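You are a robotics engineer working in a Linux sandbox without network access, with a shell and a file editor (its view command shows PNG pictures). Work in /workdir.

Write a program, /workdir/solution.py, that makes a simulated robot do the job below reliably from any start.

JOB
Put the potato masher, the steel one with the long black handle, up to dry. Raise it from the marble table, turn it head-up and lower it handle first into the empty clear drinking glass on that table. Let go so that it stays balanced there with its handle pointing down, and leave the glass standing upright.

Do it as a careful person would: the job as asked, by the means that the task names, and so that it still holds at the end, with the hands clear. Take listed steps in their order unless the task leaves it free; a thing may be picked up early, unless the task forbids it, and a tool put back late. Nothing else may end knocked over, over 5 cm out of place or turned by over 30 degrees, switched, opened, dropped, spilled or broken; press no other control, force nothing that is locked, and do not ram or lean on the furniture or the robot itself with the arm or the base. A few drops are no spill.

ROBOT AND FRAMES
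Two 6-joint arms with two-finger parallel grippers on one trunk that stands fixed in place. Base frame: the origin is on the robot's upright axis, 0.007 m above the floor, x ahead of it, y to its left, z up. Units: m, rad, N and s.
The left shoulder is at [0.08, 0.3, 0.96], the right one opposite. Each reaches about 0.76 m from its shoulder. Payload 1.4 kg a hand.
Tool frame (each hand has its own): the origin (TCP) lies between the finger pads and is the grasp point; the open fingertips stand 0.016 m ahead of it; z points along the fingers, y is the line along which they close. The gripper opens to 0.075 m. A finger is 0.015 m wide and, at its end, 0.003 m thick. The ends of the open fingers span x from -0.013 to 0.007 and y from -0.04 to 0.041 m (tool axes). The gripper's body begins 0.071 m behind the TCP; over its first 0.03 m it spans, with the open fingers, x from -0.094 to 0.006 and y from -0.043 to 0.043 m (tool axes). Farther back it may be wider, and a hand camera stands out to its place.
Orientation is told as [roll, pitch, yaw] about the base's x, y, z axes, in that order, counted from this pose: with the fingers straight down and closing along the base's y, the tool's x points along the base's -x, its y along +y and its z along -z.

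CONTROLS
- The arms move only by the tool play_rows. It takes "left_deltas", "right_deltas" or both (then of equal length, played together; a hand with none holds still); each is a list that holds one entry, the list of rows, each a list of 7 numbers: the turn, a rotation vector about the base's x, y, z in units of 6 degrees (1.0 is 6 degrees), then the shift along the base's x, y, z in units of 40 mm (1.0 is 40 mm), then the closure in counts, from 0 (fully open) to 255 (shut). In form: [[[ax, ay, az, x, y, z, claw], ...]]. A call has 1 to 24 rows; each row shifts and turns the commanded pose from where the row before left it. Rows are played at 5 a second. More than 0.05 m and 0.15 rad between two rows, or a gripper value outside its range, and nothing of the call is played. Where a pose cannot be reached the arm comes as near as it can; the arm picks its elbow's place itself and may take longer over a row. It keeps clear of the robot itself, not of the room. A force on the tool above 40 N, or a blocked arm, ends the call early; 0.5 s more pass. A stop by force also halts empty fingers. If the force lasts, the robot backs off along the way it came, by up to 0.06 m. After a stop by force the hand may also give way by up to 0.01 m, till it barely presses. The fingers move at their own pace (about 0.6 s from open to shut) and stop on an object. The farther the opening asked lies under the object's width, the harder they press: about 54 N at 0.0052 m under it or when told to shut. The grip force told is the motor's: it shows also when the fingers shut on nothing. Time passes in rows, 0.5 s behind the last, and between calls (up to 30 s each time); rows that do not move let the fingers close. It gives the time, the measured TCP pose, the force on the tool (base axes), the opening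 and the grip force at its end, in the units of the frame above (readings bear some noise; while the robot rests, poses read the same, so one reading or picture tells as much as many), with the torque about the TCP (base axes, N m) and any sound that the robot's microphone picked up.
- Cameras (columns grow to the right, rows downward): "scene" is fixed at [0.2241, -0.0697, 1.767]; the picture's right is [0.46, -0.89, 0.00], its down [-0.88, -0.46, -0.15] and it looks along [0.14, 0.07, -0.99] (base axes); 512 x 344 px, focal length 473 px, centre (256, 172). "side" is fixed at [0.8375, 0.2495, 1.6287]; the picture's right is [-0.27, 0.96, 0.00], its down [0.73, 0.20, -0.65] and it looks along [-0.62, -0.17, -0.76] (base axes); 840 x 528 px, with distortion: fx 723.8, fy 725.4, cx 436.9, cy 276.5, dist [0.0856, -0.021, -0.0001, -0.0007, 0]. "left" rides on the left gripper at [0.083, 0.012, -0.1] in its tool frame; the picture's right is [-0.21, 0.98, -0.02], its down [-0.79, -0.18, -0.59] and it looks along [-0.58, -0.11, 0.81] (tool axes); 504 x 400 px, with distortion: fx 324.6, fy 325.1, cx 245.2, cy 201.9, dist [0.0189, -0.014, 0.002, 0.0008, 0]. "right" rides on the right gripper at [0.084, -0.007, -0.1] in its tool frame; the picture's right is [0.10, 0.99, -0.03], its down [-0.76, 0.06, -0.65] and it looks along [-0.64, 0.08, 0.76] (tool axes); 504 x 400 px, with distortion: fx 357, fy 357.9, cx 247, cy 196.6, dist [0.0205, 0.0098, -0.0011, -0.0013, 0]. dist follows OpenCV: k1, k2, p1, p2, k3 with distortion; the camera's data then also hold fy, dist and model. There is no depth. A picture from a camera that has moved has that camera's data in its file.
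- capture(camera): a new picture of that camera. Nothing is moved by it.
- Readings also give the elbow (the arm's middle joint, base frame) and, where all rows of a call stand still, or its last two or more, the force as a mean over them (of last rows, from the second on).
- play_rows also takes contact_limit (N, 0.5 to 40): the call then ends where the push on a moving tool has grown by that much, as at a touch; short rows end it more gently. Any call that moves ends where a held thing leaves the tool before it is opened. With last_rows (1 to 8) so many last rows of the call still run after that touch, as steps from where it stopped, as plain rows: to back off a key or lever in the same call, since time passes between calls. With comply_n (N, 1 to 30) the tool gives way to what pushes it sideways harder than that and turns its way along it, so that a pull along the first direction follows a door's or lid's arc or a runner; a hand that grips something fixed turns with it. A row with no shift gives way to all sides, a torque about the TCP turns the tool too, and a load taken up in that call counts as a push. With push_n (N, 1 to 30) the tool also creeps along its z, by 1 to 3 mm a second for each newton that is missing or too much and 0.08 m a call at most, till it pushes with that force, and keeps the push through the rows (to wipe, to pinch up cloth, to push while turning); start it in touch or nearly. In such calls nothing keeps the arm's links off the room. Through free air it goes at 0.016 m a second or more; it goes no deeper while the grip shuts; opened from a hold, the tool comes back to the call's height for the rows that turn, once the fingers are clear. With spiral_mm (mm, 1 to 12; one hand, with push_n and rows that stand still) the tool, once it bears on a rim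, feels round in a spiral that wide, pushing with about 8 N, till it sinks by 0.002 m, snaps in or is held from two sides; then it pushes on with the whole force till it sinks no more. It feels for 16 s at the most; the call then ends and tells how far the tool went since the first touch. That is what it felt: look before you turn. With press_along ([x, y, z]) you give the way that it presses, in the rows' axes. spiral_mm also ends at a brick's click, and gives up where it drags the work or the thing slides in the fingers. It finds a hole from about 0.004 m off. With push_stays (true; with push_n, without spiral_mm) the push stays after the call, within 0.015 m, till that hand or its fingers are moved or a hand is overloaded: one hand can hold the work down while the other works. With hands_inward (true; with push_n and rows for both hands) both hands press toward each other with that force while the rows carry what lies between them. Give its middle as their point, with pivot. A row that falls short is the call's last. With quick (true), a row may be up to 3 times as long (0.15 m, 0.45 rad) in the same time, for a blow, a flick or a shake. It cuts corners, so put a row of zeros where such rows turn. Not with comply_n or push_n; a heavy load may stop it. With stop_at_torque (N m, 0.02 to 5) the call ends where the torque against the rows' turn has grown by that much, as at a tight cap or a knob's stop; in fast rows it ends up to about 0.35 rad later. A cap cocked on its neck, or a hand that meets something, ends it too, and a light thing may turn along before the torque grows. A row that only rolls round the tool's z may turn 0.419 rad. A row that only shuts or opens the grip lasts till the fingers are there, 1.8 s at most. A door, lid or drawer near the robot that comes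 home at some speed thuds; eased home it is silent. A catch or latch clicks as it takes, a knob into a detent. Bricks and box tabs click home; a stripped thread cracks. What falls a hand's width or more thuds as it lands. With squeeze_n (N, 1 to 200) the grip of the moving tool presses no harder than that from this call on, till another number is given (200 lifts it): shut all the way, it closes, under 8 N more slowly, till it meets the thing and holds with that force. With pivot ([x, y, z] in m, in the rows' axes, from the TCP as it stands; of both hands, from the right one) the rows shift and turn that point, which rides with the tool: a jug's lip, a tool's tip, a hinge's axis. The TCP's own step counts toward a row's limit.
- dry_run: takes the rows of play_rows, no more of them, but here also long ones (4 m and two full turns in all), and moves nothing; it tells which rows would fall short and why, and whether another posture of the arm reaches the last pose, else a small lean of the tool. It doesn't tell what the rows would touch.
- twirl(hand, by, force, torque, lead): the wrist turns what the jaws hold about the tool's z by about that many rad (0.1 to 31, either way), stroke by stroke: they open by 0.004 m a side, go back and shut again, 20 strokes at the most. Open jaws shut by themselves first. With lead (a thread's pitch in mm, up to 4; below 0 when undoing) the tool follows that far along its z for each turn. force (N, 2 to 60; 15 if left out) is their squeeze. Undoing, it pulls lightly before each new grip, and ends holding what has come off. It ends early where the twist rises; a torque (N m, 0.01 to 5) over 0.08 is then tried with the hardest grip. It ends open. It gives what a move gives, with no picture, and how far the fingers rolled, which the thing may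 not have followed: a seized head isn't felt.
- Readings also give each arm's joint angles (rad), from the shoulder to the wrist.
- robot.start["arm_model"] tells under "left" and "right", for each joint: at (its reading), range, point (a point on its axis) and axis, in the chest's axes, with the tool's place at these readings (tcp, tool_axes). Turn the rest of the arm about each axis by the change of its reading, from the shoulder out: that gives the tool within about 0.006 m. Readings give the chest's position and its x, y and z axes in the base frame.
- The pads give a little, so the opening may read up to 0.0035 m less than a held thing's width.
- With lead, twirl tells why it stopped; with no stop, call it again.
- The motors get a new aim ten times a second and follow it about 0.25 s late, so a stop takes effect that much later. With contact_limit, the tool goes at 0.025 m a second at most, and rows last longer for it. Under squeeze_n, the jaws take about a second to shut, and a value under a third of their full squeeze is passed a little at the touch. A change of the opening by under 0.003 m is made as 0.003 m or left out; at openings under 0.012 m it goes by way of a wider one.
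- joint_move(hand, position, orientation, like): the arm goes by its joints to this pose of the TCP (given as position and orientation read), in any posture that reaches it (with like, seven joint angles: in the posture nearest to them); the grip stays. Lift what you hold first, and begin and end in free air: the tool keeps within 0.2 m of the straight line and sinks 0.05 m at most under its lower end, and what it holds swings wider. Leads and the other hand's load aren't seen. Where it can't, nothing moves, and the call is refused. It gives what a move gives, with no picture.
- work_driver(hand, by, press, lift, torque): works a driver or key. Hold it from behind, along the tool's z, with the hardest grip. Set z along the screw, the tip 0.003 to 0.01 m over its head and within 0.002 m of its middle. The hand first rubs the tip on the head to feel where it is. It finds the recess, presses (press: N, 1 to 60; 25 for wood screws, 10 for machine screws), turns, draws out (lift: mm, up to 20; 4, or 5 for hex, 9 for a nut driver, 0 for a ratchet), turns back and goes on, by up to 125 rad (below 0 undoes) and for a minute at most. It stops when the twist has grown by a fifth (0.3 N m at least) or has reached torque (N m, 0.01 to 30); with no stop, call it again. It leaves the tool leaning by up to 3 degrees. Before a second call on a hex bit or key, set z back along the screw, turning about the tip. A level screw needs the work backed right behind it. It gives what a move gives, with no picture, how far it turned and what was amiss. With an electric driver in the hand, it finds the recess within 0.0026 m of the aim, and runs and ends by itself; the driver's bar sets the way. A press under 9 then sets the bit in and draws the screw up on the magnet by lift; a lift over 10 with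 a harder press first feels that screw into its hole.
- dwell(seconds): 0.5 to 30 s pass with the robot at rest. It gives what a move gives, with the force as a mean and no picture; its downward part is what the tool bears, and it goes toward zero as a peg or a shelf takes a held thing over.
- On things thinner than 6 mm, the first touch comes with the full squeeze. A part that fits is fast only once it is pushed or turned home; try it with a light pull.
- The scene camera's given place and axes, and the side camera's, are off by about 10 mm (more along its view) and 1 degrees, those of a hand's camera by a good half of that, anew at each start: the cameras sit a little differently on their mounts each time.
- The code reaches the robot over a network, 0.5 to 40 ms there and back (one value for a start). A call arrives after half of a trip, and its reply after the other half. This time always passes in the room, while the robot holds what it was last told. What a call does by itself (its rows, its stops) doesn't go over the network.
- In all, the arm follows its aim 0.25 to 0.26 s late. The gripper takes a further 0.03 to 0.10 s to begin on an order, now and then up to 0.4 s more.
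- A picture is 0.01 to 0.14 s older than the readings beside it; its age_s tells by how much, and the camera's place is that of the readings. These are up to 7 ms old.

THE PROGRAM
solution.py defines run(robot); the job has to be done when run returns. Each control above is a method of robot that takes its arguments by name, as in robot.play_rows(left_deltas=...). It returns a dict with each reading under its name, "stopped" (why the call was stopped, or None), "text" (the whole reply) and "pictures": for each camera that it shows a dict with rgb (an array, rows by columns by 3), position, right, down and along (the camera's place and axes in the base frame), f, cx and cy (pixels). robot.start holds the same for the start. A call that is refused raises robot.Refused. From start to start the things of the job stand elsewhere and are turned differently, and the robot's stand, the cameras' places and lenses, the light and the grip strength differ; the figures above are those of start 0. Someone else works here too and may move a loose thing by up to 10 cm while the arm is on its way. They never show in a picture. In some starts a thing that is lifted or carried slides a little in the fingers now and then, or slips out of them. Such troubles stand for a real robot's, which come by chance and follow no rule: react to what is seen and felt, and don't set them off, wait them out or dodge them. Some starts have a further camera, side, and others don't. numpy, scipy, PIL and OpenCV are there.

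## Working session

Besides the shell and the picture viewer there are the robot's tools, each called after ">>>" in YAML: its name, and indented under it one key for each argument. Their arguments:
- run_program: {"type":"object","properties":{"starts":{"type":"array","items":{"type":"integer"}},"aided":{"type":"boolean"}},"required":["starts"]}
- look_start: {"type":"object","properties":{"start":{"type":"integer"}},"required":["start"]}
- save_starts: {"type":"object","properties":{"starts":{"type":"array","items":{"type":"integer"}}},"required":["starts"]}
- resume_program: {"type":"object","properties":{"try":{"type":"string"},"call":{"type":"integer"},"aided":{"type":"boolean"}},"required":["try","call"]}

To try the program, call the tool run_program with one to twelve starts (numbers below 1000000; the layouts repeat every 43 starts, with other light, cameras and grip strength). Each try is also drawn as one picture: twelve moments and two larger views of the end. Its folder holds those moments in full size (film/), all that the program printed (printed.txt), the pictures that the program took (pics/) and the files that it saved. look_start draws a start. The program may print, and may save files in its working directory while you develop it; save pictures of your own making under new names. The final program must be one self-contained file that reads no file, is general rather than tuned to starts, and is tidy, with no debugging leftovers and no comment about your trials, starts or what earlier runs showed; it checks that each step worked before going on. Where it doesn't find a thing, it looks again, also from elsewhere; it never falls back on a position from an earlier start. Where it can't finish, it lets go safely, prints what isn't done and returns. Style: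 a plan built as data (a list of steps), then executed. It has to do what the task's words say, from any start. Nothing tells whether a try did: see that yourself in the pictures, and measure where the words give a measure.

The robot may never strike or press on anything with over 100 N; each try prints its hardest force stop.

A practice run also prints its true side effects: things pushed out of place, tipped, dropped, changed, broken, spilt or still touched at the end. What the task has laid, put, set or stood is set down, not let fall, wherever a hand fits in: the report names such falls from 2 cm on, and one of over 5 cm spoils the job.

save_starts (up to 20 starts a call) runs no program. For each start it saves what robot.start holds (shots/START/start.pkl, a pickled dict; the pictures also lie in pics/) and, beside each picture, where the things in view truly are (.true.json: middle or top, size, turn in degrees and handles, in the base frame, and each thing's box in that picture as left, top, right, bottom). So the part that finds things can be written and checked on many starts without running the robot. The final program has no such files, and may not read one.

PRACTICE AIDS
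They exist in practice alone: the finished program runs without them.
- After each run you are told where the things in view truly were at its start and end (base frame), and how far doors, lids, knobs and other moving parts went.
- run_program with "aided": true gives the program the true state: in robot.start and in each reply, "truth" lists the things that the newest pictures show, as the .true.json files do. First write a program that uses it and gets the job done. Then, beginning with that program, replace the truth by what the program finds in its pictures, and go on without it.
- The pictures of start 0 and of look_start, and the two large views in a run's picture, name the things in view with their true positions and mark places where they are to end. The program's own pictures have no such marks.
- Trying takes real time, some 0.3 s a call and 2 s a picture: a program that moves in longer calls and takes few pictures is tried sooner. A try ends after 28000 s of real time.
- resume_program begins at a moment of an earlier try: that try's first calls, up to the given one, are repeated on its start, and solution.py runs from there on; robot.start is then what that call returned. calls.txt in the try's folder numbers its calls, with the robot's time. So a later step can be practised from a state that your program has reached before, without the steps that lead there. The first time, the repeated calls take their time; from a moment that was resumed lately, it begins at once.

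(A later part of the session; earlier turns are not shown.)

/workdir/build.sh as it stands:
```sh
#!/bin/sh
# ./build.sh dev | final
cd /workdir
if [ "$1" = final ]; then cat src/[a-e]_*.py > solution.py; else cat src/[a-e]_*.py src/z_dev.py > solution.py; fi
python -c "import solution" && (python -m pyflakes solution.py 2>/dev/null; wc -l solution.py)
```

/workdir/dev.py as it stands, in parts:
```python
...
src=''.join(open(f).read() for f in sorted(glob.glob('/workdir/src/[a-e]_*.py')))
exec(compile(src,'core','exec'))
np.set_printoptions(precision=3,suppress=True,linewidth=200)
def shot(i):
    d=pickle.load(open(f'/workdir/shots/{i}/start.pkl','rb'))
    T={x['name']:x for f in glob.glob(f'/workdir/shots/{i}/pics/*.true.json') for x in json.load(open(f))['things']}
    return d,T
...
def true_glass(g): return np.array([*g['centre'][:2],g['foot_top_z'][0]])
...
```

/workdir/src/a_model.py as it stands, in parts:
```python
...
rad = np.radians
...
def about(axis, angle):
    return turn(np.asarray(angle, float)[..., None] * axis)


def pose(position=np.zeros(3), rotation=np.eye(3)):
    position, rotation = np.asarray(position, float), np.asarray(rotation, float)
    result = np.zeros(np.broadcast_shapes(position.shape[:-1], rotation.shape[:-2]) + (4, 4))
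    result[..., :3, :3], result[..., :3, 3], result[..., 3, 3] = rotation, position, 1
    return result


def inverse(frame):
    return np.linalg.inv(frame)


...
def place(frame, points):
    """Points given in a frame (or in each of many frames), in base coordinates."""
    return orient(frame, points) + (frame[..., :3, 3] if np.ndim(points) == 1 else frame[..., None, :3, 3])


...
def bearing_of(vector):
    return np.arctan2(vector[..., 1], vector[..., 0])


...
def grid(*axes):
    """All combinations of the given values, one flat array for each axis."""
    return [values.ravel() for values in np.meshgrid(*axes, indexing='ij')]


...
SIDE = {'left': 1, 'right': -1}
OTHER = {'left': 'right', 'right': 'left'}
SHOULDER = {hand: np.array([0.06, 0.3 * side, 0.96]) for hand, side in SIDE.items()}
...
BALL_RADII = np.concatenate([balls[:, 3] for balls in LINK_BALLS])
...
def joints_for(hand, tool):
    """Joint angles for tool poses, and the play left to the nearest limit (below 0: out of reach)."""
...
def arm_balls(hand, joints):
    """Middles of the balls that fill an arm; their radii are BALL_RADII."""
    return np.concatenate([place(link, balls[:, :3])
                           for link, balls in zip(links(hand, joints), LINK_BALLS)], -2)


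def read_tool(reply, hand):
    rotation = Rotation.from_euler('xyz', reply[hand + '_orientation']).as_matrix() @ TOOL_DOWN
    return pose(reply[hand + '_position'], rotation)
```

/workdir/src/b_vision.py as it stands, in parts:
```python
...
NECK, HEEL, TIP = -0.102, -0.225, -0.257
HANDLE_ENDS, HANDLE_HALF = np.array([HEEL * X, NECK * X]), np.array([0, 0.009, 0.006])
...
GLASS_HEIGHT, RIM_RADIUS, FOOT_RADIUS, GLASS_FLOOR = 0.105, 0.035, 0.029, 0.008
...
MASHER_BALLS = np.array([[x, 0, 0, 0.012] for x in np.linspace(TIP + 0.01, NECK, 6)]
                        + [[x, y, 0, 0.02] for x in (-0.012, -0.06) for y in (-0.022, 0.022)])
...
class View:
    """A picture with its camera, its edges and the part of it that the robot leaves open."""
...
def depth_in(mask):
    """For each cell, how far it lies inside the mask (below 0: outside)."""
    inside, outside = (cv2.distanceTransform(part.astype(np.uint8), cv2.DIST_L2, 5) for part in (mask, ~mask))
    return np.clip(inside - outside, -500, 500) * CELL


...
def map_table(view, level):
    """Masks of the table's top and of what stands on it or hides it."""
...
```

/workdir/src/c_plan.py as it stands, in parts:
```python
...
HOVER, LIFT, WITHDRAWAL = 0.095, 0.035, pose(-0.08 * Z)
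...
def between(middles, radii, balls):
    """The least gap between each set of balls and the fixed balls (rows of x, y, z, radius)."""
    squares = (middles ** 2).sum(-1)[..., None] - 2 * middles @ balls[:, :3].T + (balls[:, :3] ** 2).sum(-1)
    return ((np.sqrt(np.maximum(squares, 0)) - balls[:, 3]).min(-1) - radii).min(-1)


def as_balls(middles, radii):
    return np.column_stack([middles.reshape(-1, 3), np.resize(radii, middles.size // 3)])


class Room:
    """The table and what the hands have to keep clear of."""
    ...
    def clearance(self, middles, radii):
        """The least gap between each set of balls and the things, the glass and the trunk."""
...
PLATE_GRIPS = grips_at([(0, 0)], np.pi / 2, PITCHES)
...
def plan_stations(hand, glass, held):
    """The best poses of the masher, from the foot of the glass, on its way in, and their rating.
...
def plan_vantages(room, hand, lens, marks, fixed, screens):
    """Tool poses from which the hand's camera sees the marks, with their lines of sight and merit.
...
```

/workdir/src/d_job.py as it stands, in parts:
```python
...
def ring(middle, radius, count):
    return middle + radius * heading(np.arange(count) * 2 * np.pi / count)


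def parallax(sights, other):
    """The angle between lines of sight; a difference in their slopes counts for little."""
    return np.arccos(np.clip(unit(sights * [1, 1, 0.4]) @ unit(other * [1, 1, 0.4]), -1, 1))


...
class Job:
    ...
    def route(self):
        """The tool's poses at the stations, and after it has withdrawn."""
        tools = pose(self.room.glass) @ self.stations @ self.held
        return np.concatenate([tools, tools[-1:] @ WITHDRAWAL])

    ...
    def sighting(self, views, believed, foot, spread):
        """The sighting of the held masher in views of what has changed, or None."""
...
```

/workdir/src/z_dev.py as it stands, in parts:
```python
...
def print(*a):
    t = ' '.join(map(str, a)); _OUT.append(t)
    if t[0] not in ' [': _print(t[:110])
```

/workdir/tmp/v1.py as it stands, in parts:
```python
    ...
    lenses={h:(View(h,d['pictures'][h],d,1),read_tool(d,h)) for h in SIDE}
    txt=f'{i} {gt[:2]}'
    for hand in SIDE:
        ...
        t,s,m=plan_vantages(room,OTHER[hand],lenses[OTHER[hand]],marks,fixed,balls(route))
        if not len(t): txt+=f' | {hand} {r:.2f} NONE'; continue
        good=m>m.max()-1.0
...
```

```bash
cd /workdir && cat > tmp/v2.py <<'EOF'
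exec(open('/workdir/dev.py').read())
for i,hand in ((11,'right'),(6,'right'),(21,'left'),(18,'right'),(11,'left')):
    d,T=shot(i)
    v=View('scene',d['pictures']['scene'],d,1.0)
    top,things=map_table(v,.76); gt=true_glass(T['juice glass']); things[:]=False
    top=depth_in(top)>-.03
    room=Room(gt[2],top,things); room.glass=gt
    lenses={h:(View(h,d['pictures'][h],d,1),read_tool(d,h)) for h in SIDE}
    rs=[plan_stations(hand,gt,held) for held in PLATE_GRIPS.held]
    k=np.argmax([r[1]*p for r,p in zip(rs,PLATE_GRIPS.poise)]); held=PLATE_GRIPS.held[k]; st,r=rs[k]
    tools=pose(gt)@st@held; route=np.concatenate([tools,tools[-1:]@WITHDRAWAL]); masher=pose(gt)@st[0]
    print(i,hand,gt,'tool z',route[0][:3,2],route[3][:3,2])
    balls=lambda t: as_balls(arm_balls(hand,joints_for(hand,t)[0]),BALL_RADII)
    marks=np.vstack([ring(gt,.05,6),ring(gt+GLASS_HEIGHT*Z,.055,8),ring(place(masher,HEEL*X),.04,8),ring(place(masher,NECK*X),.03,6)])
    fixed=np.vstack([balls(route[0]),as_balls(place(masher,MASHER_BALLS[:,:3]),MASHER_BALLS[:,3]+.01)])
    o=OTHER[hand]; view,tool=lenses[o]
    bearing, slope, distance, roll, dip = grid(rad(np.arange(0, 360, 10)), rad([30, 40, 50, 62]),[0.28, 0.35, 0.43], rad(np.arange(0, 360, 20)), rad([10, 20]))
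    axes = about(Z, bearing) @ about(Y, slope + np.pi / 2) @ about(Z, roll)
    cameras = pose(marks.mean(0) - distance[:, None] * axes[..., 2], axes @ about(X, -dip))
    tl = cameras @ inverse(view.frame) @ tool
    j,play=joints_for(o,tl); mid=arm_balls(o,j)
    g1=room.clearance(mid,BALL_RADII); g2=between(mid,BALL_RADII,np.vstack([fixed,balls(route)])); g3=(mid[...,2]-BALL_RADII).min(-1)-room.level-GLASS_HEIGHT
    t,s,m=plan_vantages(room,o,lenses[o],marks,fixed,balls(route))
    for b in np.unique(bearing):
        k=(bearing==b)&(play>.15)
        kk=np.abs(np.angle(np.exp(1j*(bearing_of(s)-b))))<.01
        if k.any(): print('  b',round(np.degrees(b)),'play',k.sum(),'room',(g1[k]>.035).sum(),'arm',(g2[k]>.035).sum(),'low',(g3[k]>.035).sum(),'best',m[kk].max().round(2) if kk.any() else None)
EOF
python tmp/v2.py; cat tmp/s5.py
```

```text
11 right [ 0.499 -0.238  0.764] tool z [ 0.927 -0.374 -0.   ] [ 0.927 -0.374 -0.   ]
  b 0 play 6 room 6 arm 0 low 6 best None
  b 260 play 13 room 13 arm 2 low 13 best 0.99
  b 270 play 20 room 20 arm 5 low 19 best 1.09
  b 280 play 46 room 46 arm 12 low 45 best 0.24
  b 290 play 69 room 69 arm 15 low 67 best 0.07
  b 300 play 98 room 98 arm 10 low 94 best -0.13
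  b 310 play 86 room 86 arm 4 low 83 best -0.49
  b 320 play 52 room 52 arm 2 low 52 best -0.35
  b 330 play 45 room 45 arm 0 low 45 best None
  b 340 play 29 room 29 arm 0 low 29 best None
  b 350 play 19 room 19 arm 0 low 19 best None
6 right [ 0.476 -0.173  0.766] tool z [ 0.974 -0.225 -0.   ] [ 0.974 -0.225 -0.   ]
  b 0 play 14 room 14 arm 0 low 14 best None
  b 10 play 2 room 2 arm 0 low 2 best None
  b 250 play 6 room 6 arm 0 low 6 best None
  b 260 play 23 room 23 arm 4 low 22 best 1.36
  b 270 play 44 room 44 arm 13 low 41 best 1.38
  b 280 play 77 room 77 arm 18 low 74 best 0.86
  b 290 play 112 room 112 arm 32 low 108 best 0.36
  b 300 play 155 room 155 arm 30 low 153 best -0.14
  b 310 play 129 room 129 arm 15 low 126 best -0.23
  b 320 play 105 room 105 arm 7 low 105 best -0.18
  b 330 play 71 room 71 arm 3 low 71 best -0.19
  b 340 play 46 room 46 arm 0 low 46 best None
  b 350 play 29 room 29 arm 0 low 29 best None
21 left [0.718 0.1   0.762] tool z [ 0.957 -0.291 -0.   ] [ 0.958 -0.281  0.057]
  b 0 play 17 room 17 arm 0 low 17 best None
  b 10 play 24 room 24 arm 1 low 23 best 0.7
  b 20 play 45 room 45 arm 12 low 44 best 1.62
  b 30 play 42 room 42 arm 12 low 42 best 1.91
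  b 40 play 52 room 52 arm 26 low 51 best 2.49
  b 50 play 38 room 38 arm 19 low 38 best 2.99
  b 60 play 25 room 25 arm 16 low 25 best 3.09
  b 70 play 15 room 15 arm 8 low 15 best 2.84
  b 80 play 7 room 7 arm 4 low 7 best 2.51
  b 350 play 7 room 7 arm 0 low 7 best None
18 right [ 0.719 -0.103  0.752] tool z [ 0.958  0.286 -0.   ] [0.954 0.295 0.057]
  b 0 play 21 room 21 arm 1 low 20 best -0.45
  b 10 play 10 room 10 arm 0 low 10 best None
  b 280 play 5 room 5 arm 4 low 5 best 2.43
  b 290 play 14 room 14 arm 4 low 14 best 2.2
  b 300 play 23 room 23 arm 10 low 23 best 1.99
  b 310 play 37 room 37 arm 15 low 36 best 1.39
  b 320 play 53 room 53 arm 26 low 52 best 0.91
  b 330 play 43 room 43 arm 13 low 43 best 0.23
  b 340 play 47 room 47 arm 10 low 46 best 0.05
  b 350 play 27 room 27 arm 3 low 27 best -0.19
11 left [ 0.499 -0.238  0.764] tool z [ 0.41  -0.912 -0.   ] [ 0.418 -0.907  0.057]
  b 0 play 189 room 187 arm 55 low 187 best 2.96
  b 10 play 188 room 187 arm 74 low 186 best 2.96
  b 20 play 183 room 183 arm 95 low 180 best 3.15
  b 30 play 158 room 157 arm 82 low 155 best 3.11
  b 40 play 116 room 116 arm 61 low 113 best 2.9
  b 50 play 71 room 71 arm 41 low 68 best 2.7
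  b 60 play 42 room 42 arm 18 low 41 best 2.54
  b 70 play 21 room 21 arm 7 low 20 best 2.61
  b 80 play 4 room 4 arm 0 low 4 best None
  b 290 play 2 room 2 arm 0 low 2 best None
  b 300 play 10 room 10 arm 0 low 9 best None
  b 310 play 22 room 22 arm 0 low 21 best None
  b 320 play 44 room 42 arm 0 low 43 best None
  b 330 play 76 room 73 arm 1 low 73 best None
  b 340 play 120 room 117 arm 9 low 116 best 1.3
  b 350 play 171 room 169 arm 29 low 167 best 2.22
exec(open('/workdir/dev.py').read())
def _tm(m):
    M = pose(m['centre'], about(Z, rad(m['yaw'])) @ about(Y, -rad(m['tilt'])))
    a = unit(np.array(m['centre']) - m['handles'][0])
    if abs(a[2]) > 0.3: M[:3, 0] = a
    return M @ pose(.128 * X)
allE=[]
for run in sys.argv[1:]:
    L=[e for e in pickle.load(open(f'/workdir/runs/{run}/log.pkl','rb')) if e['kind']=='cap']
    print('==',run)
    for a,b in zip(L,L[1:]):
        if a['tag']=='centre' and a.get('glass') and b.get('masher') and b['tag']=='centre':
            T=a['truth']
            if 'potato masher' not in T or 'juice glass' not in T: continue
            g=a['glass'][0][0][0][0]; F=a['glass'][0][2]; eye=F[:3,3]
            R=pose(eye,g[:3,:3].T)@pose(-eye); foot=place(R,g[:3,3])
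            M=b['masher'][-1][0]; Mt=_tm(T['potato masher']); gt=true_glass(T['juice glass'])
            rel=place(Mt,HEEL*X)-gt
            s=unit(foot+GLASS_HEIGHT*Z-eye); ac=unit(np.cross(s,Z)); up=np.cross(ac,s)
            h=eye+unit(place(M,HEEL*X)-eye)*norm(foot+rel-eye)
            err=h-foot-rel
            holder=OTHER[a['camera']]; tool=read_tool(a['readings'],holder)
            loc=place(inverse(tool),place(Mt,TIP*X)); ax=Mt[:3,0]@tool[:3,:3]
            print(a['n'],'bearing %.0f slope %.0f dist %.0f'%(np.degrees(bearing_of(s)),np.degrees(np.arcsin(-s[2])),1e3*norm(foot+GLASS_HEIGHT*Z-eye)),'err across %.1f up %.1f'%(err@ac*1e3,err@up*1e3),'axis err %.1f'%np.degrees((M[:3,0]-Mt[:3,0])@ac),'| tip in tool',(loc*1e3).round(),'axis',np.degrees(ax).round(), 'true rel',((place(Mt,TIP*X)-gt)*1e3).round())
            allE.append([err@ac*1e3,err@up*1e3])
print(np.mean(allE,0),np.std(allE,0))
```

```bash
cd /workdir && cat > tmp/v3.py <<'EOF'
import sys
s=open('/workdir/dev.py').read()
K=sys.argv[1]
s=s.replace("exec(compile(src","src=src.replace('0.2 * np.abs(swing)','0.2 * np.abs(swing + %s * SIDE[hand])')\nexec(compile(src"%K)
exec(s)
out=[]
for i in range(33):
    d,T=shot(i)
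    v=View('scene',d['pictures']['scene'],d,1.0)
    top,things=map_table(v,.76); gt=true_glass(T['juice glass']); things[:]=False
    top=depth_in(top)>-.03
    room=Room(gt[2],top,things); room.glass=gt
    lenses={h:(View(h,d['pictures'][h],d,1),read_tool(d,h)) for h in SIDE}
    txt=f'{i} {gt[:2]}'
    for hand in SIDE:
        rs=[plan_stations(hand,gt,held) for held in PLATE_GRIPS.held]
        k=np.argmax([r[1]*p for r,p in zip(rs,PLATE_GRIPS.poise)]); held=PLATE_GRIPS.held[k]; st,r=rs[k]
        if r<0: continue
        tools=pose(gt)@st@held; route=np.concatenate([tools,tools[-1:]@WITHDRAWAL]); masher=pose(gt)@st[0]
        balls=lambda t: as_balls(arm_balls(hand,joints_for(hand,t)[0]),BALL_RADII)
        marks=np.vstack([ring(gt,.05,6),ring(gt+GLASS_HEIGHT*Z,.055,8),ring(place(masher,HEEL*X),.04,8),ring(place(masher,NECK*X),.03,6)])
        fixed=np.vstack([balls(route[0]),as_balls(place(masher,MASHER_BALLS[:,:3]),MASHER_BALLS[:,3]+.01)])
        t,s,m=plan_vantages(room,OTHER[hand],lenses[OTHER[hand]],marks,fixed,balls(route))
        if not len(t): txt+=f' | {hand} {r:.2f} NONE'; continue
        a=m.argmax(); ap=np.minimum(parallax(s,s[a]),rad(50)); b=np.argmax(np.where(ap>rad(12),m+2.5*ap,-9))
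        sw=np.degrees(bearing_of(route[0][:3,2])-bearing_of(gt-SHOULDER[hand]))
        txt+=f' | {hand} {r:.2f} swing {sw:.0f} m {m[a]:.1f} {m[b]:.1f} par {np.degrees(ap[b]):.0f}'; out.append((m[a],m[b],np.degrees(ap[b])))
    if len(sys.argv)>2: print(txt,flush=True)
print(K,np.mean(out,0),np.percentile(out,[0,10,25],axis=0))
EOF
(python tmp/v3.py 0 > tmp/o0.txt; python tmp/v3.py 0.26 >tmp/o1.txt) & python tmp/v3.py 0.5 v; wait; cat tmp/o0.txt tmp/o1.txt; python tmp/s5.py 031_start{1,3,4,5,6,7,8,9,10,11} | tail -40
```

```text
0 [ 0.416 -0.058] | left 1.00 swing -30 m 3.1 2.9 par 50 | right 1.00 swing 30 m 3.3 2.7 par 49
1 [ 0.539 -0.138] | left 1.00 swing -30 m 3.5 3.0 par 50 | right 1.00 swing 30 m 2.8 2.3 par 39
2 [ 0.485 -0.061] | left 1.00 swing -30 m 3.4 3.0 par 49 | right 1.00 swing 30 m 3.0 2.2 par 39
3 [0.531 0.11 ] | left 1.00 swing -30 m 3.3 2.9 par 49 | right 1.00 swing 30 m 3.3 2.7 par 39
4 [ 0.629 -0.173] | left 0.77 swing -15 m 3.6 2.4 par 39 | right 1.00 swing 30 m 3.1 2.7 par 29
5 [ 0.582 -0.201] | left 0.77 swing -15 m 3.2 2.7 par 49 | right 1.00 swing 30 m 2.9 1.8 par 49
6 [ 0.476 -0.173] | left 1.00 swing -30 m 3.4 2.6 par 48 | right 1.00 swing 30 m 3.2 2.5 par 49
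7 [ 0.571 -0.057] | left 1.00 swing -30 m 3.5 2.8 par 49 | right 1.00 swing 30 m 3.4 2.5 par 48
8 [ 0.507 -0.146] | left 1.00 swing -30 m 3.3 3.0 par 50 | right 1.00 swing 30 m 3.0 1.6 par 49
9 [ 0.635 -0.103] | left 0.77 swing -15 m 3.3 2.7 par 49 | right 1.00 swing 30 m 3.2 2.2 par 39
10 [ 0.6  -0.05] | left 1.00 swing -30 m 3.4 2.9 par 48 | right 1.00 swing 30 m 3.2 2.1 par 39
11 [ 0.499 -0.238] | left 0.95 swing -15 m 3.2 2.6 par 49 | right 1.00 swing 30 m 3.0 2.4 par 47
12 [0.543 0.041] | left 1.00 swing -30 m 3.4 2.9 par 49 | right 1.00 swing 30 m 3.5 2.8 par 50
13 [0.637 0.031] | left 1.00 swing -30 m 3.4 3.2 par 39 | right 1.00 swing 30 m 3.3 2.3 par 48
14 [ 0.461 -0.02 ] | left 1.00 swing -30 m 3.4 2.9 par 49 | right 1.00 swing 30 m 3.1 2.0 par 49
15 [ 0.499 -0.031] | left 1.00 swing -30 m 3.2 2.8 par 48 | right 1.00 swing 30 m 2.5 1.6 par 48
16 [ 0.461 -0.119] | left 1.00 swing -30 m 3.5 3.1 par 49 | right 1.00 swing 30 m 3.4 3.0 par 49
17 [0.691 0.137] | left 1.00 swing -30 m 3.0 2.7 par 29 | right 0.48 swing 15 m 3.2 2.5 par 29
18 [ 0.719 -0.103] | left 0.37 swing -15 m 3.5 2.6 par 39 | right 1.00 swing 30 m 3.3 2.4 par 39
19 [ 0.452 -0.051] | left 1.00 swing -30 m 3.2 3.0 par 49 | right 1.00 swing 30 m 2.9 2.0 par 49
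20 [ 0.583 -0.045] | left 1.00 swing -30 m 3.4 3.0 par 49 | right 1.00 swing 30 m 3.5 2.9 par 49
21 [0.718 0.1  ] | left 1.00 swing -30 m 3.1 2.6 par 29 | right 0.41 swing 15 m 3.3 2.9 par 39
22 [ 0.681 -0.055] | left 0.77 swing -15 m 3.2 2.2 par 48 | right 1.00 swing 30 m 3.4 3.0 par 40
23 [ 0.47  -0.136] | left 1.00 swing -30 m 3.5 3.1 par 49 | right 1.00 swing 30 m 3.3 2.8 par 49
24 [ 0.598 -0.113] | left 1.00 swing -30 m 3.5 3.0 par 50 | right 1.00 swing 30 m 3.1 2.1 par 39
25 [ 0.534 -0.25 ] | left 0.77 swing -15 m 3.3 2.8 par 49 | right 1.00 swing 30 m 2.6 2.0 par 39
26 [0.563 0.031] | left 1.00 swing -30 m 3.4 2.8 par 48 | right 1.00 swing 30 m 3.3 2.2 par 39
27 [ 0.582 -0.16 ] | left 0.95 swing -15 m 3.4 2.7 par 48 | right 1.00 swing 30 m 3.0 2.0 par 39
28 [0.703 0.071] | left 1.00 swing -30 m 3.1 2.5 par 39 | right 0.75 swing 15 m 3.1 2.7 par 31
29 [ 0.511 -0.206] | left 1.00 swing -30 m 3.1 2.6 par 48 | right 1.00 swing 30 m 2.7 1.6 par 49
30 [ 0.52 -0.16] | left 1.00 swing -30 m 3.3 2.5 par 48 | right 1.00 swing 30 m 3.0 2.1 par 39
31 [ 0.634 -0.131] | left 0.77 swing -15 m 3.2 2.5 par 49 | right 1.00 swing 30 m 3.0 2.9 par 20
32 [ 0.695 -0.13 ] | left 0.48 swing -15 m 3.6 3.1 par 20 | right 1.00 swing 30 m 3.3 2.9 par 29
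0.5 [ 3.229  2.583 43.552] [[ 2.506  1.57  20.015]
 [ 2.983  2.042 30.104]
 [ 3.113  2.347 38.932]]
0 [ 2.79   2.1   35.657] [[ 1.089 -0.352 19.482]
 [ 1.902  1.604 19.482]
 [ 2.366  1.933 29.213]]
0.26 [ 3.184  2.534 41.28 ] [[ 2.236  1.642 19.482]
 [ 2.806  2.07  29.213]
 [ 3.072  2.336 38.812]]
106 bearing 73 slope 40 dist 448 err across 3.6 up 3.0 axis err 1.5 | tip in tool [  -6. -248.   -8.] axis [-2. 57. -0.] true rel [ -3.   5. 145.]
113 bearing 40 slope 36 dist 431 err across 0.9 up 7.9 axis err -3.3 | tip in tool [  -1. -248.   -8.] axis [-3. 57. -0.] true rel [  1.  10. 140.]
== 031_start4
42 bearing -62 slope 35 dist 485 err across -4.3 up 5.3 axis err -0.2 | tip in tool [ 12. 279.  -8.] axis [ -4. -57.   4.] true rel [ -6.  11. 132.]
49 bearing -88 slope 39 dist 413 err across 4.5 up 24.2 axis err 0.5 | tip in tool [ 12. 278.  -8.] axis [ -2. -57.   4.] true rel [-10.   7. 136.]
57 bearing -58 slope 47 dist 469 err across 5.8 up 12.5 axis err 0.8 | tip in tool [ 12. 278.  -7.] axis [ -4. -57.   4.] true rel [  1.  -1. 151.]
64 bearing -84 slope 42 dist 402 err across 8.1 up 18.9 axis err -0.2 | tip in tool [ 15. 278.  -8.] axis [ -4. -57.   5.] true rel [ -3.  -6. 156.]
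== 031_start5
46 bearing -56 slope 40 dist 308 err across 7.0 up 1.7 axis err 0.2 | tip in tool [-11. 251.  -7.] axis [  0. -57.  -1.] true rel [-11.  10. 158.]
54 bearing -81 slope 44 dist 450 err across -18.3 up 0.6 axis err 3.4 | tip in tool [ -9. 251.  -8.] axis [  0. -57.   0.] true rel [ -9.  10. 162.]
61 bearing -18 slope 33 dist 485 err across 14.2 up 10.7 axis err -1.2 | tip in tool [ -8. 252.  -2.] axis [ -0. -57.  -3.] true rel [ -3.  10. 151.]
== 031_start6
97 bearing -88 slope 36 dist 488 err across 1.9 up -4.3 axis err 2.2 | tip in tool [  3. 270.  -4.] axis [  0. -57.   2.] true rel [  4.  11. 147.]
105 bearing -43 slope 33 dist 482 err across -16.9 up -15.8 axis err -1.0 | tip in tool [ -3. 270.  -1.] axis [  2. -57.   1.] true rel [  8.  16. 149.]
== 031_start7
39 bearing 80 slope 34 dist 447 err across 3.7 up 0.7 axis err -0.8 | tip in tool [ -8. 265.  -5.] axis [ -1. -57.   2.] true rel [ 17.  11. 144.]
47 bearing 40 slope 38 dist 356 err across -10.2 up -0.7 axis err 0.1 | tip in tool [ -8. 265.  -5.] axis [ -1. -57.   2.] true rel [ 17.  10. 145.]
== 031_start8
49 bearing 61 slope 34 dist 489 err across -0.4 up -5.1 axis err 2.0 | tip in tool [  1. 264.   4.] axis [  1. -57.  -1.] true rel [  2. -15. 149.]
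57 bearing 78 slope 37 dist 400 err across -2.7 up 1.3 axis err -0.5 | tip in tool [  2. 263.  -1.] axis [  1. -57.   1.] true rel [  1. -11. 149.]
65 bearing 32 slope 37 dist 462 err across -4.9 up 4.1 axis err -1.2 | tip in tool [  2. 264.   3.] axis [  1. -57.  -1.] true rel [  7. -14. 150.]
75 bearing 58 slope 37 dist 472 err across -11.0 up 9.3 axis err 1.0 | tip in tool [  3. 264.   2.] axis [  1. -57.   0.] true rel [  2.   3. 151.]
82 bearing 78 slope 39 dist 395 err across -4.4 up 6.8 axis err -0.4 | tip in tool [  7. 262.   3.] axis [ -1. -57.   0.] true rel [  1.  -1. 162.]
90 bearing 40 slope 49 dist 483 err across 0.0 up 11.4 axis err -4.2 | tip in tool [  1. 264.   0.] axis [  1. -57.   1.] true rel [  4.   5. 160.]
== 031_start9
79 bearing -71 slope 33 dist 463 err across 0.0 up 0.4 axis err -0.2 | tip in tool [  30. -255.   -8.] axis [-5. 57. -0.] true rel [-13.  42. 164.]
86 bearing -93 slope 37 dist 380 err across -13.0 up 8.9 axis err 2.4 | tip in tool [  20. -255.  -12.] axis [-4. 57.  1.] true rel [-13.  34. 154.]
93 bearing -53 slope 33 dist 458 err across -2.1 up -2.9 axis err 0.6 | tip in tool [  20. -255.  -13.] axis [-4. 57.  1.] true rel [-17.  36. 161.]
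103 bearing -70 slope 36 dist 435 err across 2.0 up -8.7 axis err 2.8 | tip in tool [  23. -254.  -12.] axis [-5. 57.  0.] true rel [ -3.   3. 158.]
110 bearing -94 slope 39 dist 347 err across -8.0 up -12.1 axis err 3.8 | tip in tool [  19. -256.  -12.] axis [-4. 57.  1.] true rel [ -2.   3. 146.]
117 bearing -51 slope 34 dist 425 err across 1.6 up -7.9 axis err 0.4 | tip in tool [  23. -254.  -11.] axis [-5. 57. -0.] true rel [ -4.   8. 157.]
== 031_start10
36 bearing 67 slope 34 dist 364 err across -9.8 up -12.7 axis err 1.1 | tip in tool [ 12. 262.  -5.] axis [ -0. -57.  -1.] true rel [  1.  -9. 148.]
44 bearing 40 slope 35 dist 431 err across 3.1 up -4.0 axis err -1.3 | tip in tool [  8. 261.  -7.] axis [  1. -57.   1.] true rel [  1.  -6. 152.]
== 031_start11
134 bearing -88 slope 33 dist 472 err across 4.7 up -9.4 axis err 0.8 | tip in tool [ -4. 256.  12.] axis [  0. -57.  -1.] true rel [  6.  -7. 157.]
142 bearing -68 slope 37 dist 458 err across 1.0 up -21.1 axis err 0.6 | tip in tool [ -7. 256.  13.] axis [  1. -57.  -2.] true rel [ -1. -10. 155.]
195 bearing -88 slope 34 dist 460 err across 2.2 up 5.7 axis err 1.0 | tip in tool [ -6. 256.  -3.] axis [  0. -57.   0.] true rel [ -6.   2. 155.]
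203 bearing -70 slope 37 dist 458 err across -3.0 up -13.9 axis err 2.0 | tip in tool [ -7. 256.  -2.] axis [ -0. -57.  -1.] true rel [-12.  -2. 152.]
[-1.31   0.546] [7.053 9.431]
```

```bash
cd /workdir && python - <<'EOF'
import sys; sys.path.insert(0,'/workdir'); from ed import sub
sub("""    rating *= np.where(rating > 0, 1 - 0.2 * np.abs(swing) - 1.5 * entry - 0.5 * slipping_out, 1)
""","""    in_the_way = np.abs(swing + rad(26) * SIDE[hand])  # the wrist is best kept out of the other hand's view
    rating *= np.where(rating > 0, 1 - 0.2 * in_the_way - 1.5 * entry - 0.5 * slipping_out, 1)
""")
sub("""            best = np.argmax(np.where(apart > rad(12), merit + 2.5 * apart - 0.2 * effort, -np.inf))
""","""            worth = merit + 2.5 * apart + 0.7 * (apart > rad(25)) - 0.2 * effort
            best = np.argmax(np.where(apart > rad(12), worth, -np.inf))
""")
sub("""            for earlier in reversed(sightings):
""","""            for earlier in sorted(sightings, key=lambda earlier: -parallax(earlier.sight, sighting.sight)):
""")
sub("sighting.sight) > rad(22) and","sighting.sight) > rad(17) and")
sub("""HANDLE_ENDS, HANDLE_HALF = np.array([HEEL * X, NECK * X]), np.array([0, 0.009, 0.006])""","HANDLE_HALF = np.array([0, 0.009, 0.006])")
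EOF
./build.sh dev; cat runs/031_start7/trace.txt | tail -32; ls runs/031_start7 runs/031_start7/film
```

```text
1480 solution.py
[35 t=50] centre
   glass [([573, -66, 753], 0.79), ([573, -66, 754], 0.77)]
   fit 0.81 [0.97 0.45] moved [10 -6  7]
   fit 0.87 [0.98 0.45] moved [-2  0  0]
   fit 0.77 [0.88 0.33] moved [ 0 -1  1]
   glass [([568, -49, 758], 0.72), ([567, -52, 763], 0.7)]
   fit 0.70 [0.94 0.39] moved [  4   9 -13]
   fit 0.84 [0.95 0.4 ] moved [ 1  1 -1]
   fit 0.71 [0.82 0.27] moved [-1  1  0]
   agree [8 4 2] discord 0.3 parallax 35
   over tip [  9   5 161] [-0.  0.] ERR [-8 -6  7] [-1. -1.] tilt 0
[52 t=76] enter
   glass [([560, -60, 756], 0.67), ([558, -61, 757], 0.59)]
   fit 0.87 [0.97 0.65] moved [ 7  6 -4]
   fit 0.91 [0.98 0.65] moved [0 0 0]
   fit 0.74 [0.83 0.39] moved [ 0  1 -1]
   in [1 1 2] tip [ 1  2 50] [-0. -0.] ERR [-10  -8   9] [-0. -0.] tilt 0
[65 t=85] seat
   touch 6
   glass [([562, -51, 758], 0.64), ([565, -48, 752], 0.58)]
   fit 0.80 [0.9  0.58] moved [ 2 -1 -6]
   fit 0.83 [0.9  0.58] moved [0 0 0]
   fit 0.69 [0.78 0.36] moved [-1 -1  1]
   in [-2 -1 -2] tip [12 12 12] [ -9. -16.] ERR [1 1 5] [-2. -0.] tilt 0
[81 t=98] release
[92 t=115] clear_view
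[94 t=123] verify
   glass [([583, -41, 759], 0.69), ([526, -87, 747], 0.39)]
   fit 0.82 [0.9  0.66] moved [-1  1 -1]
   standing scene 0.82 lean 15
[95 t=123] clear_view
Done: the masher stands handle down in the glass.
runs/031_start7:
calls.txt
film
film.png
log.pkl
pics
printed.txt
solution.py
trace.txt

runs/031_start7/film:
00_0s.png
01_5s.png
02_15s.png
03_26s.png
04_37s.png
05_56s.png
06_74s.png
07_85s.png
08_96s.png
09_108s.png
10_123s.png
11_123s.png
```

>>> run_program:
  starts: [11,12,15,16,19,20,23,24,27,30,31]
  aided: true

```text
start 11: the program ran to its end; ended at 208 s after 163 calls; force stops 0; side effects: none; picture: runs/032_start11/film.png
truly, at the start (base frame, m): potato masher middle [0.614, -0.035, 0.776], turned -24.0 degrees; juice glass middle [0.499, -0.238, 0.816], turned -63.0 degrees; ladle middle [0.516, 0.27, 0.807], turned -122.0 degrees; paper napkin middle [0.213, 0.55, 0.764], its own corners [[0.221, 0.663, 0.765], [0.1, 0.558, 0.764], [0.206, 0.437, 0.764], [0.326, 0.543, 0.764]], 100% lying open
truly, at the end (base frame, m): potato masher middle [0.52, -0.262, 0.892], turned -54.0 degrees; juice glass middle [0.499, -0.238, 0.816], turned -63.0 degrees; paper napkin middle [0.213, 0.55, 0.764], its own corners [[0.221, 0.663, 0.765], [0.1, 0.558, 0.764], [0.206, 0.437, 0.764], [0.326, 0.543, 0.764]], 100% lying open; banknote middle [0.095, 0.636, 0.764], its own corners [[0.02, 0.672, 0.764], [0.112, 0.554, 0.764], [0.171, 0.6, 0.764], [0.078, 0.718, 0.764]], 100% lying open; banknote middle [0.166, 0.691, 0.764], its own corners [[0.088, 0.722, 0.764], [0.189, 0.611, 0.764], [0.244, 0.661, 0.764], [0.143, 0.772, 0.764]], 100% lying open; wiping cloth middle [0.4, 0.649, 0.765], its own corners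 [[0.393, 0.774, 0.767], [0.281, 0.678, 0.765], [0.408, 0.528, 0.765], [0.52, 0.624, 0.765]], 100% lying open; ladle middle [0.516, 0.27, 0.807], turned -122.0 degrees
Done: the masher stands handle down in the glass.

start 12: the program ran to its end; ended at 171 s after 118 calls; force stops 0; side effects: none; picture: runs/032_start12/film.png
truly, at the start (base frame, m): potato masher middle [0.658, -0.047, 0.763], turned -104.0 degrees; juice glass middle [0.543, 0.041, 0.804], turned 12.0 degrees
truly, at the end (base frame, m): potato masher middle [0.549, 0.061, 0.879], turned 75.0 degrees; juice glass middle [0.536, 0.033, 0.804], turned 13.0 degrees
Could not bring a hand over the masher: the masher is not where it was.
Done: the masher stands handle down in the glass.

start 15: the program ran to its end; ended at 143 s after 110 calls; force stops 0; side effects: none; picture: runs/032_start15/film.png
truly, at the start (base frame, m): potato masher middle [0.482, 0.162, 0.771], turned -157.0 degrees; juice glass middle [0.499, -0.031, 0.812], turned -31.0 degrees; ladle middle [0.46, 0.466, 0.803], turned 177.0 degrees; paper napkin middle [0.139, 0.537, 0.76], its own corners [[0.129, 0.65, 0.76], [0.026, 0.528, 0.76], [0.149, 0.425, 0.759], [0.252, 0.547, 0.759]], 100% lying open; wiping cloth middle [0.309, 0.663, 0.76], its own corners [[0.283, 0.786, 0.762], [0.186, 0.674, 0.76], [0.335, 0.546, 0.76], [0.431, 0.658, 0.76]], 100% lying open
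truly, at the end (base frame, m): potato masher middle [0.469, -0.038, 0.887], turned -170.0 degrees; juice glass middle [0.5, -0.031, 0.812], turned -31.0 degrees; paper napkin middle [0.139, 0.537, 0.76], its own corners [[0.129, 0.65, 0.76], [0.026, 0.528, 0.76], [0.149, 0.425, 0.759], [0.252, 0.547, 0.759]], 100% lying open; ladle middle [0.46, 0.466, 0.803], turned 177.0 degrees; wiping cloth middle [0.309, 0.663, 0.76], its own corners [[0.283, 0.786, 0.762], [0.186, 0.674, 0.76], [0.335, 0.546, 0.76], [0.431, 0.658, 0.76]], 100% lying open; banknote middle [0.071, 0.67, 0.76], its own corners [[-0.011, 0.688, 0.759], [0.106, 0.594, 0.759], [0.152, 0.651, 0.759], [0.036, 0.745, 0.76]], 100% lying open; banknote middle [0.01, 0.604, 0.76], its own corners [[-0.071, 0.628, 0.759], [0.039, 0.526, 0.759], [0.09, 0.58, 0.76], [-0.02, 0.682, 0.759]], 100% lying open
Done: the masher stands handle down in the glass.

start 16: the program ran to its end; ended at 181 s after 144 calls; force stops 0; side effects: none; picture: runs/032_start16/film.png
truly, at the start (base frame, m): potato masher middle [0.596, 0.018, 0.762], turned -31.0 degrees; juice glass middle [0.461, -0.119, 0.803], turned 92.0 degrees; ladle middle [0.553, 0.331, 0.794], turned 164.0 degrees; paper napkin middle [0.208, 0.532, 0.75], its own corners [[0.208, 0.645, 0.751], [0.095, 0.532, 0.751], [0.207, 0.419, 0.75], [0.321, 0.532, 0.75]], 100% lying open
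truly, at the end (base frame, m): potato masher middle [0.432, -0.122, 0.878], turned 177.0 degrees; juice glass middle [0.462, -0.12, 0.803], turned 92.0 degrees; paper napkin middle [0.208, 0.532, 0.75], its own corners [[0.208, 0.645, 0.751], [0.095, 0.532, 0.751], [0.207, 0.419, 0.75], [0.321, 0.532, 0.75]], 100% lying open; ladle middle [0.553, 0.331, 0.794], turned 164.0 degrees
Done: the masher stands handle down in the glass.

start 19: the program ran to its end; ended at 162 s after 119 calls; force stops 0; side effects: none; picture: runs/032_start19/film.png
truly, at the start (base frame, m): potato masher middle [0.44, 0.167, 0.779], turned 23.0 degrees; juice glass middle [0.452, -0.051, 0.819], turned -29.0 degrees; ladle middle [0.372, 0.379, 0.81], turned -96.0 degrees; paper napkin middle [0.132, 0.564, 0.767], its own corners [[0.136, 0.677, 0.768], [0.019, 0.568, 0.767], [0.128, 0.451, 0.767], [0.245, 0.56, 0.767]], 100% lying open; wiping cloth middle [0.316, 0.668, 0.768], its own corners [[0.305, 0.793, 0.77], [0.196, 0.694, 0.768], [0.327, 0.548, 0.768], [0.437, 0.647, 0.768]], 100% lying open
truly, at the end (base frame, m): potato masher middle [0.479, -0.036, 0.895], turned 36.0 degrees; juice glass middle [0.452, -0.051, 0.819], turned -29.0 degrees; paper napkin middle [0.132, 0.564, 0.767], its own corners [[0.136, 0.677, 0.768], [0.019, 0.568, 0.767], [0.128, 0.451, 0.767], [0.245, 0.56, 0.767]], 100% lying open; wiping cloth middle [0.316, 0.668, 0.768], its own corners [[0.305, 0.793, 0.77], [0.196, 0.694, 0.768], [0.327, 0.548, 0.768], [0.437, 0.647, 0.768]], 100% lying open; ladle middle [0.372, 0.379, 0.81], turned -96.0 degrees; banknote middle [0.081, 0.703, 0.767], its own corners [[0.002, 0.732, 0.767], [0.106, 0.624, 0.767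], [0.159, 0.675, 0.767], [0.055, 0.783, 0.768]], 100% lying open; banknote middle [0.012, 0.646, 0.767], its own corners [[-0.065, 0.68, 0.767], [0.031, 0.564, 0.767], [0.088, 0.612, 0.767], [-0.008, 0.727, 0.767]], 100% lying open; banknote checker lamp switch middle [0.277, 0.867, 0.928], turned to 0.0 degrees (shut 0.0, open 90.0)
truly, parts that move: banknote checker lamp switch turns from 0 (shut) to 90 (open) degrees: 0 at the start, 0 to 0 on the way, 0 at the end
Could not bring a hand over the masher: the masher is not where it was.
Done: the masher stands handle down in the glass.

start 20: the program ran to its end; ended at 201 s after 157 calls; force stops 0; side effects: none; picture: runs/032_start20/film.png
truly, at the start (base frame, m): potato masher middle [0.682, 0.092, 0.767], turned -37.0 degrees; juice glass middle [0.583, -0.045, 0.808], turned -103.0 degrees; ladle middle [0.538, 0.425, 0.799], turned -88.0 degrees; paper napkin middle [0.204, 0.523, 0.755], its own corners [[0.21, 0.636, 0.756], [0.091, 0.53, 0.755], [0.198, 0.41, 0.755], [0.317, 0.517, 0.755]], 100% lying open; wiping cloth middle [0.39, 0.623, 0.756], its own corners [[0.382, 0.749, 0.758], [0.271, 0.652, 0.756], [0.399, 0.503, 0.756], [0.511, 0.601, 0.756]], 100% lying open
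truly, at the end (base frame, m): potato masher middle [0.607, -0.026, 0.883], turned 41.0 degrees; juice glass middle [0.583, -0.045, 0.808], turned -103.0 degrees; paper napkin middle [0.204, 0.523, 0.755], its own corners [[0.21, 0.636, 0.756], [0.091, 0.53, 0.755], [0.198, 0.41, 0.755], [0.317, 0.517, 0.755]], 100% lying open; banknote middle [0.085, 0.607, 0.755], its own corners [[0.01, 0.643, 0.755], [0.103, 0.526, 0.755], [0.161, 0.572, 0.755], [0.067, 0.689, 0.755]], 100% lying open; banknote middle [0.155, 0.664, 0.755], its own corners [[0.077, 0.694, 0.755], [0.179, 0.583, 0.755], [0.234, 0.634, 0.755], [0.132, 0.744, 0.756]], 100% lying open; wiping cloth middle [0.39, 0.623, 0.756], its own corners [[0.382, 0.749, 0.758], [0.271, 0.652, 0.756], [0.399, 0.503, 0.756], [0.511, 0.601, 0.756]], 100% lying open; banknote checker lamp switch middle [0.354, 0.823, 0.916], turned to 0.0 degrees (shut 0.0, open 90.0); baklava piece middle [-0.029, 0.744, 0.772], turned -141.0 degrees; ladle middle [0.538, 0.425, 0.799], turned -88.0 degrees
truly, parts that move: banknote checker lamp switch turns from 0 (shut) to 90 (open) degrees: 0 at the start, 0 to 0 on the way, 0 at the end
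Done: the masher stands handle down in the glass.

start 23: the program ran to its end; ended at 188 s after 151 calls; force stops 0; side effects: none; picture: runs/032_start23/film.png
truly, at the start (base frame, m): potato masher middle [0.525, 0.142, 0.78], turned -85.0 degrees; juice glass middle [0.47, -0.136, 0.821], turned -155.0 degrees; ladle middle [0.763, 0.381, 0.812], turned 159.0 degrees
truly, at the end (base frame, m): potato masher middle [0.497, -0.136, 0.896], turned 5.0 degrees; juice glass middle [0.466, -0.134, 0.821], turned -159.0 degrees
Could not set it on the floor of the glass: the handle is not on the floor of the glass.
Done: the masher stands handle down in the glass.

start 24: the program ran to its end; ended at 252 s after 202 calls; force stops 0; side effects: none; picture: runs/032_start24/film.png
truly, at the start (base frame, m): potato masher middle [0.643, 0.353, 0.779], turned 10.0 degrees; juice glass middle [0.598, -0.113, 0.82], turned 178.0 degrees; wiping cloth middle [0.276, 0.693, 0.768], its own corners [[0.245, 0.815, 0.771], [0.153, 0.699, 0.768], [0.307, 0.576, 0.769], [0.399, 0.692, 0.768]], 100% lying open; paper napkin middle [0.111, 0.561, 0.768], its own corners [[0.097, 0.673, 0.768], [-0.001, 0.547, 0.768], [0.125, 0.449, 0.768], [0.223, 0.575, 0.768]], 100% lying open; ladle middle [0.532, 0.47, 0.811], turned -143.0 degrees; banknote middle [0.038, 0.69, 0.768], its own corners [[-0.044, 0.706, 0.767], [0.076, 0.616, 0.767], [0.12, 0.675, 0.768], [0.0, 0.765, 0.768]], 100% lying open; banknote middle [-0.021, 0.622, 0.768], its own corners [[-0.102, 0.644, 0.767], [0.012, 0.545, 0.767], [0.06, 0.601, 0.768], [-0.053, 0.7, 0.767]], 100% lying open; banknote checker middle [0.133, 0.907, 0.842],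 turned -41.0 degrees
truly, at the end (base frame, m): potato masher middle [0.579, -0.132, 0.895], turned -137.0 degrees; juice glass middle [0.601, -0.11, 0.82], turned 176.0 degrees; paper napkin middle [0.111, 0.561, 0.768], its own corners [[0.097, 0.673, 0.768], [-0.001, 0.547, 0.768], [0.125, 0.449, 0.768], [0.223, 0.575, 0.768]], 100% lying open; wiping cloth middle [0.276, 0.693, 0.768], its own corners [[0.245, 0.815, 0.771], [0.153, 0.699, 0.768], [0.307, 0.576, 0.769], [0.399, 0.692, 0.768]], 100% lying open; ladle middle [0.532, 0.47, 0.811], turned -143.0 degrees; banknote middle [-0.021, 0.622, 0.768], its own corners [[-0.102, 0.644, 0.767], [0.012, 0.545, 0.767], [0.06, 0.601, 0.768], [-0.053, 0.7, 0.767]], 100% lying open; banknote middle [0.038, 0.69, 0.768], its own corners [[-0.044, 0.706, 0.767], [0.076, 0.616, 0.767], [0.12, 0.675, 0.768], [0.0, 0.765, 0.768]], 100% lying open
Could not bring a hand over the masher: the masher is not where it was.
Done: the masher stands handle down in the glass.

start 27: the program ran to its end; ended at 128 s after 95 calls; force stops 0; side effects: none; picture: runs/032_start27/film.png
truly, at the start (base frame, m): potato masher middle [0.468, 0.135, 0.765], turned 143.0 degrees; juice glass middle [0.582, -0.16, 0.806], turned 37.0 degrees; ladle middle [0.735, 0.283, 0.797], turned 139.0 degrees; paper napkin middle [0.55, 0.647, 0.754], its own corners [[0.627, 0.73, 0.754], [0.467, 0.724, 0.754], [0.474, 0.564, 0.754], [0.633, 0.57, 0.754]], 100% lying open
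truly, at the end (base frame, m): potato masher middle [0.61, -0.148, 0.881], turned 32.0 degrees; juice glass middle [0.582, -0.16, 0.806], turned 37.0 degrees
Done: the masher stands handle down in the glass.

start 30: the program ran to its end; ended at 143 s after 105 calls; force stops 0; side effects: none; picture: runs/032_start30/film.png
truly, at the start (base frame, m): potato masher middle [0.455, 0.159, 0.775], turned 128.0 degrees; juice glass middle [0.52, -0.16, 0.816], turned 53.0 degrees; ladle middle [0.801, 0.216, 0.807], turned 160.0 degrees; paper napkin middle [0.589, 0.623, 0.764], its own corners [[0.657, 0.713, 0.764], [0.498, 0.691, 0.764], [0.521, 0.532, 0.764], [0.679, 0.555, 0.764]], 100% lying open
truly, at the end (base frame, m): potato masher middle [0.547, -0.146, 0.892], turned 32.0 degrees; juice glass middle [0.52, -0.16, 0.816], turned 52.0 degrees
Done: the masher stands handle down in the glass.

start 31: the program ran to its end; ended at 127 s after 100 calls; force stops 0; side effects: none; picture: runs/032_start31/film.png
truly, at the start (base frame, m): potato masher middle [0.563, 0.062, 0.766], turned 77.0 degrees; juice glass middle [0.634, -0.131, 0.807], turned 128.0 degrees; ladle middle [0.587, 0.326, 0.798], turned -176.0 degrees; paper napkin middle [0.158, 0.57, 0.755], its own corners [[0.163, 0.683, 0.755], [0.045, 0.575, 0.755], [0.152, 0.457, 0.754], [0.271, 0.564, 0.754]], 100% lying open; wiping cloth middle [0.343, 0.671, 0.755], its own corners [[0.334, 0.796, 0.757], [0.223, 0.699, 0.755], [0.353, 0.551, 0.755], [0.463, 0.649, 0.755]], 100% lying open
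truly, at the end (base frame, m): potato masher middle [0.648, -0.104, 0.883], turned 69.0 degrees; juice glass middle [0.634, -0.131, 0.807], turned 128.0 degrees; paper napkin middle [0.158, 0.57, 0.755], its own corners [[0.163, 0.683, 0.755], [0.045, 0.575, 0.755], [0.152, 0.457, 0.754], [0.271, 0.564, 0.754]], 100% lying open; wiping cloth middle [0.343, 0.671, 0.755], its own corners [[0.334, 0.796, 0.757], [0.223, 0.699, 0.755], [0.353, 0.551, 0.755], [0.463, 0.649, 0.755]], 100% lying open; ladle middle [0.587, 0.326, 0.798], turned -176.0 degrees
Done: the masher stands handle down in the glass.
```

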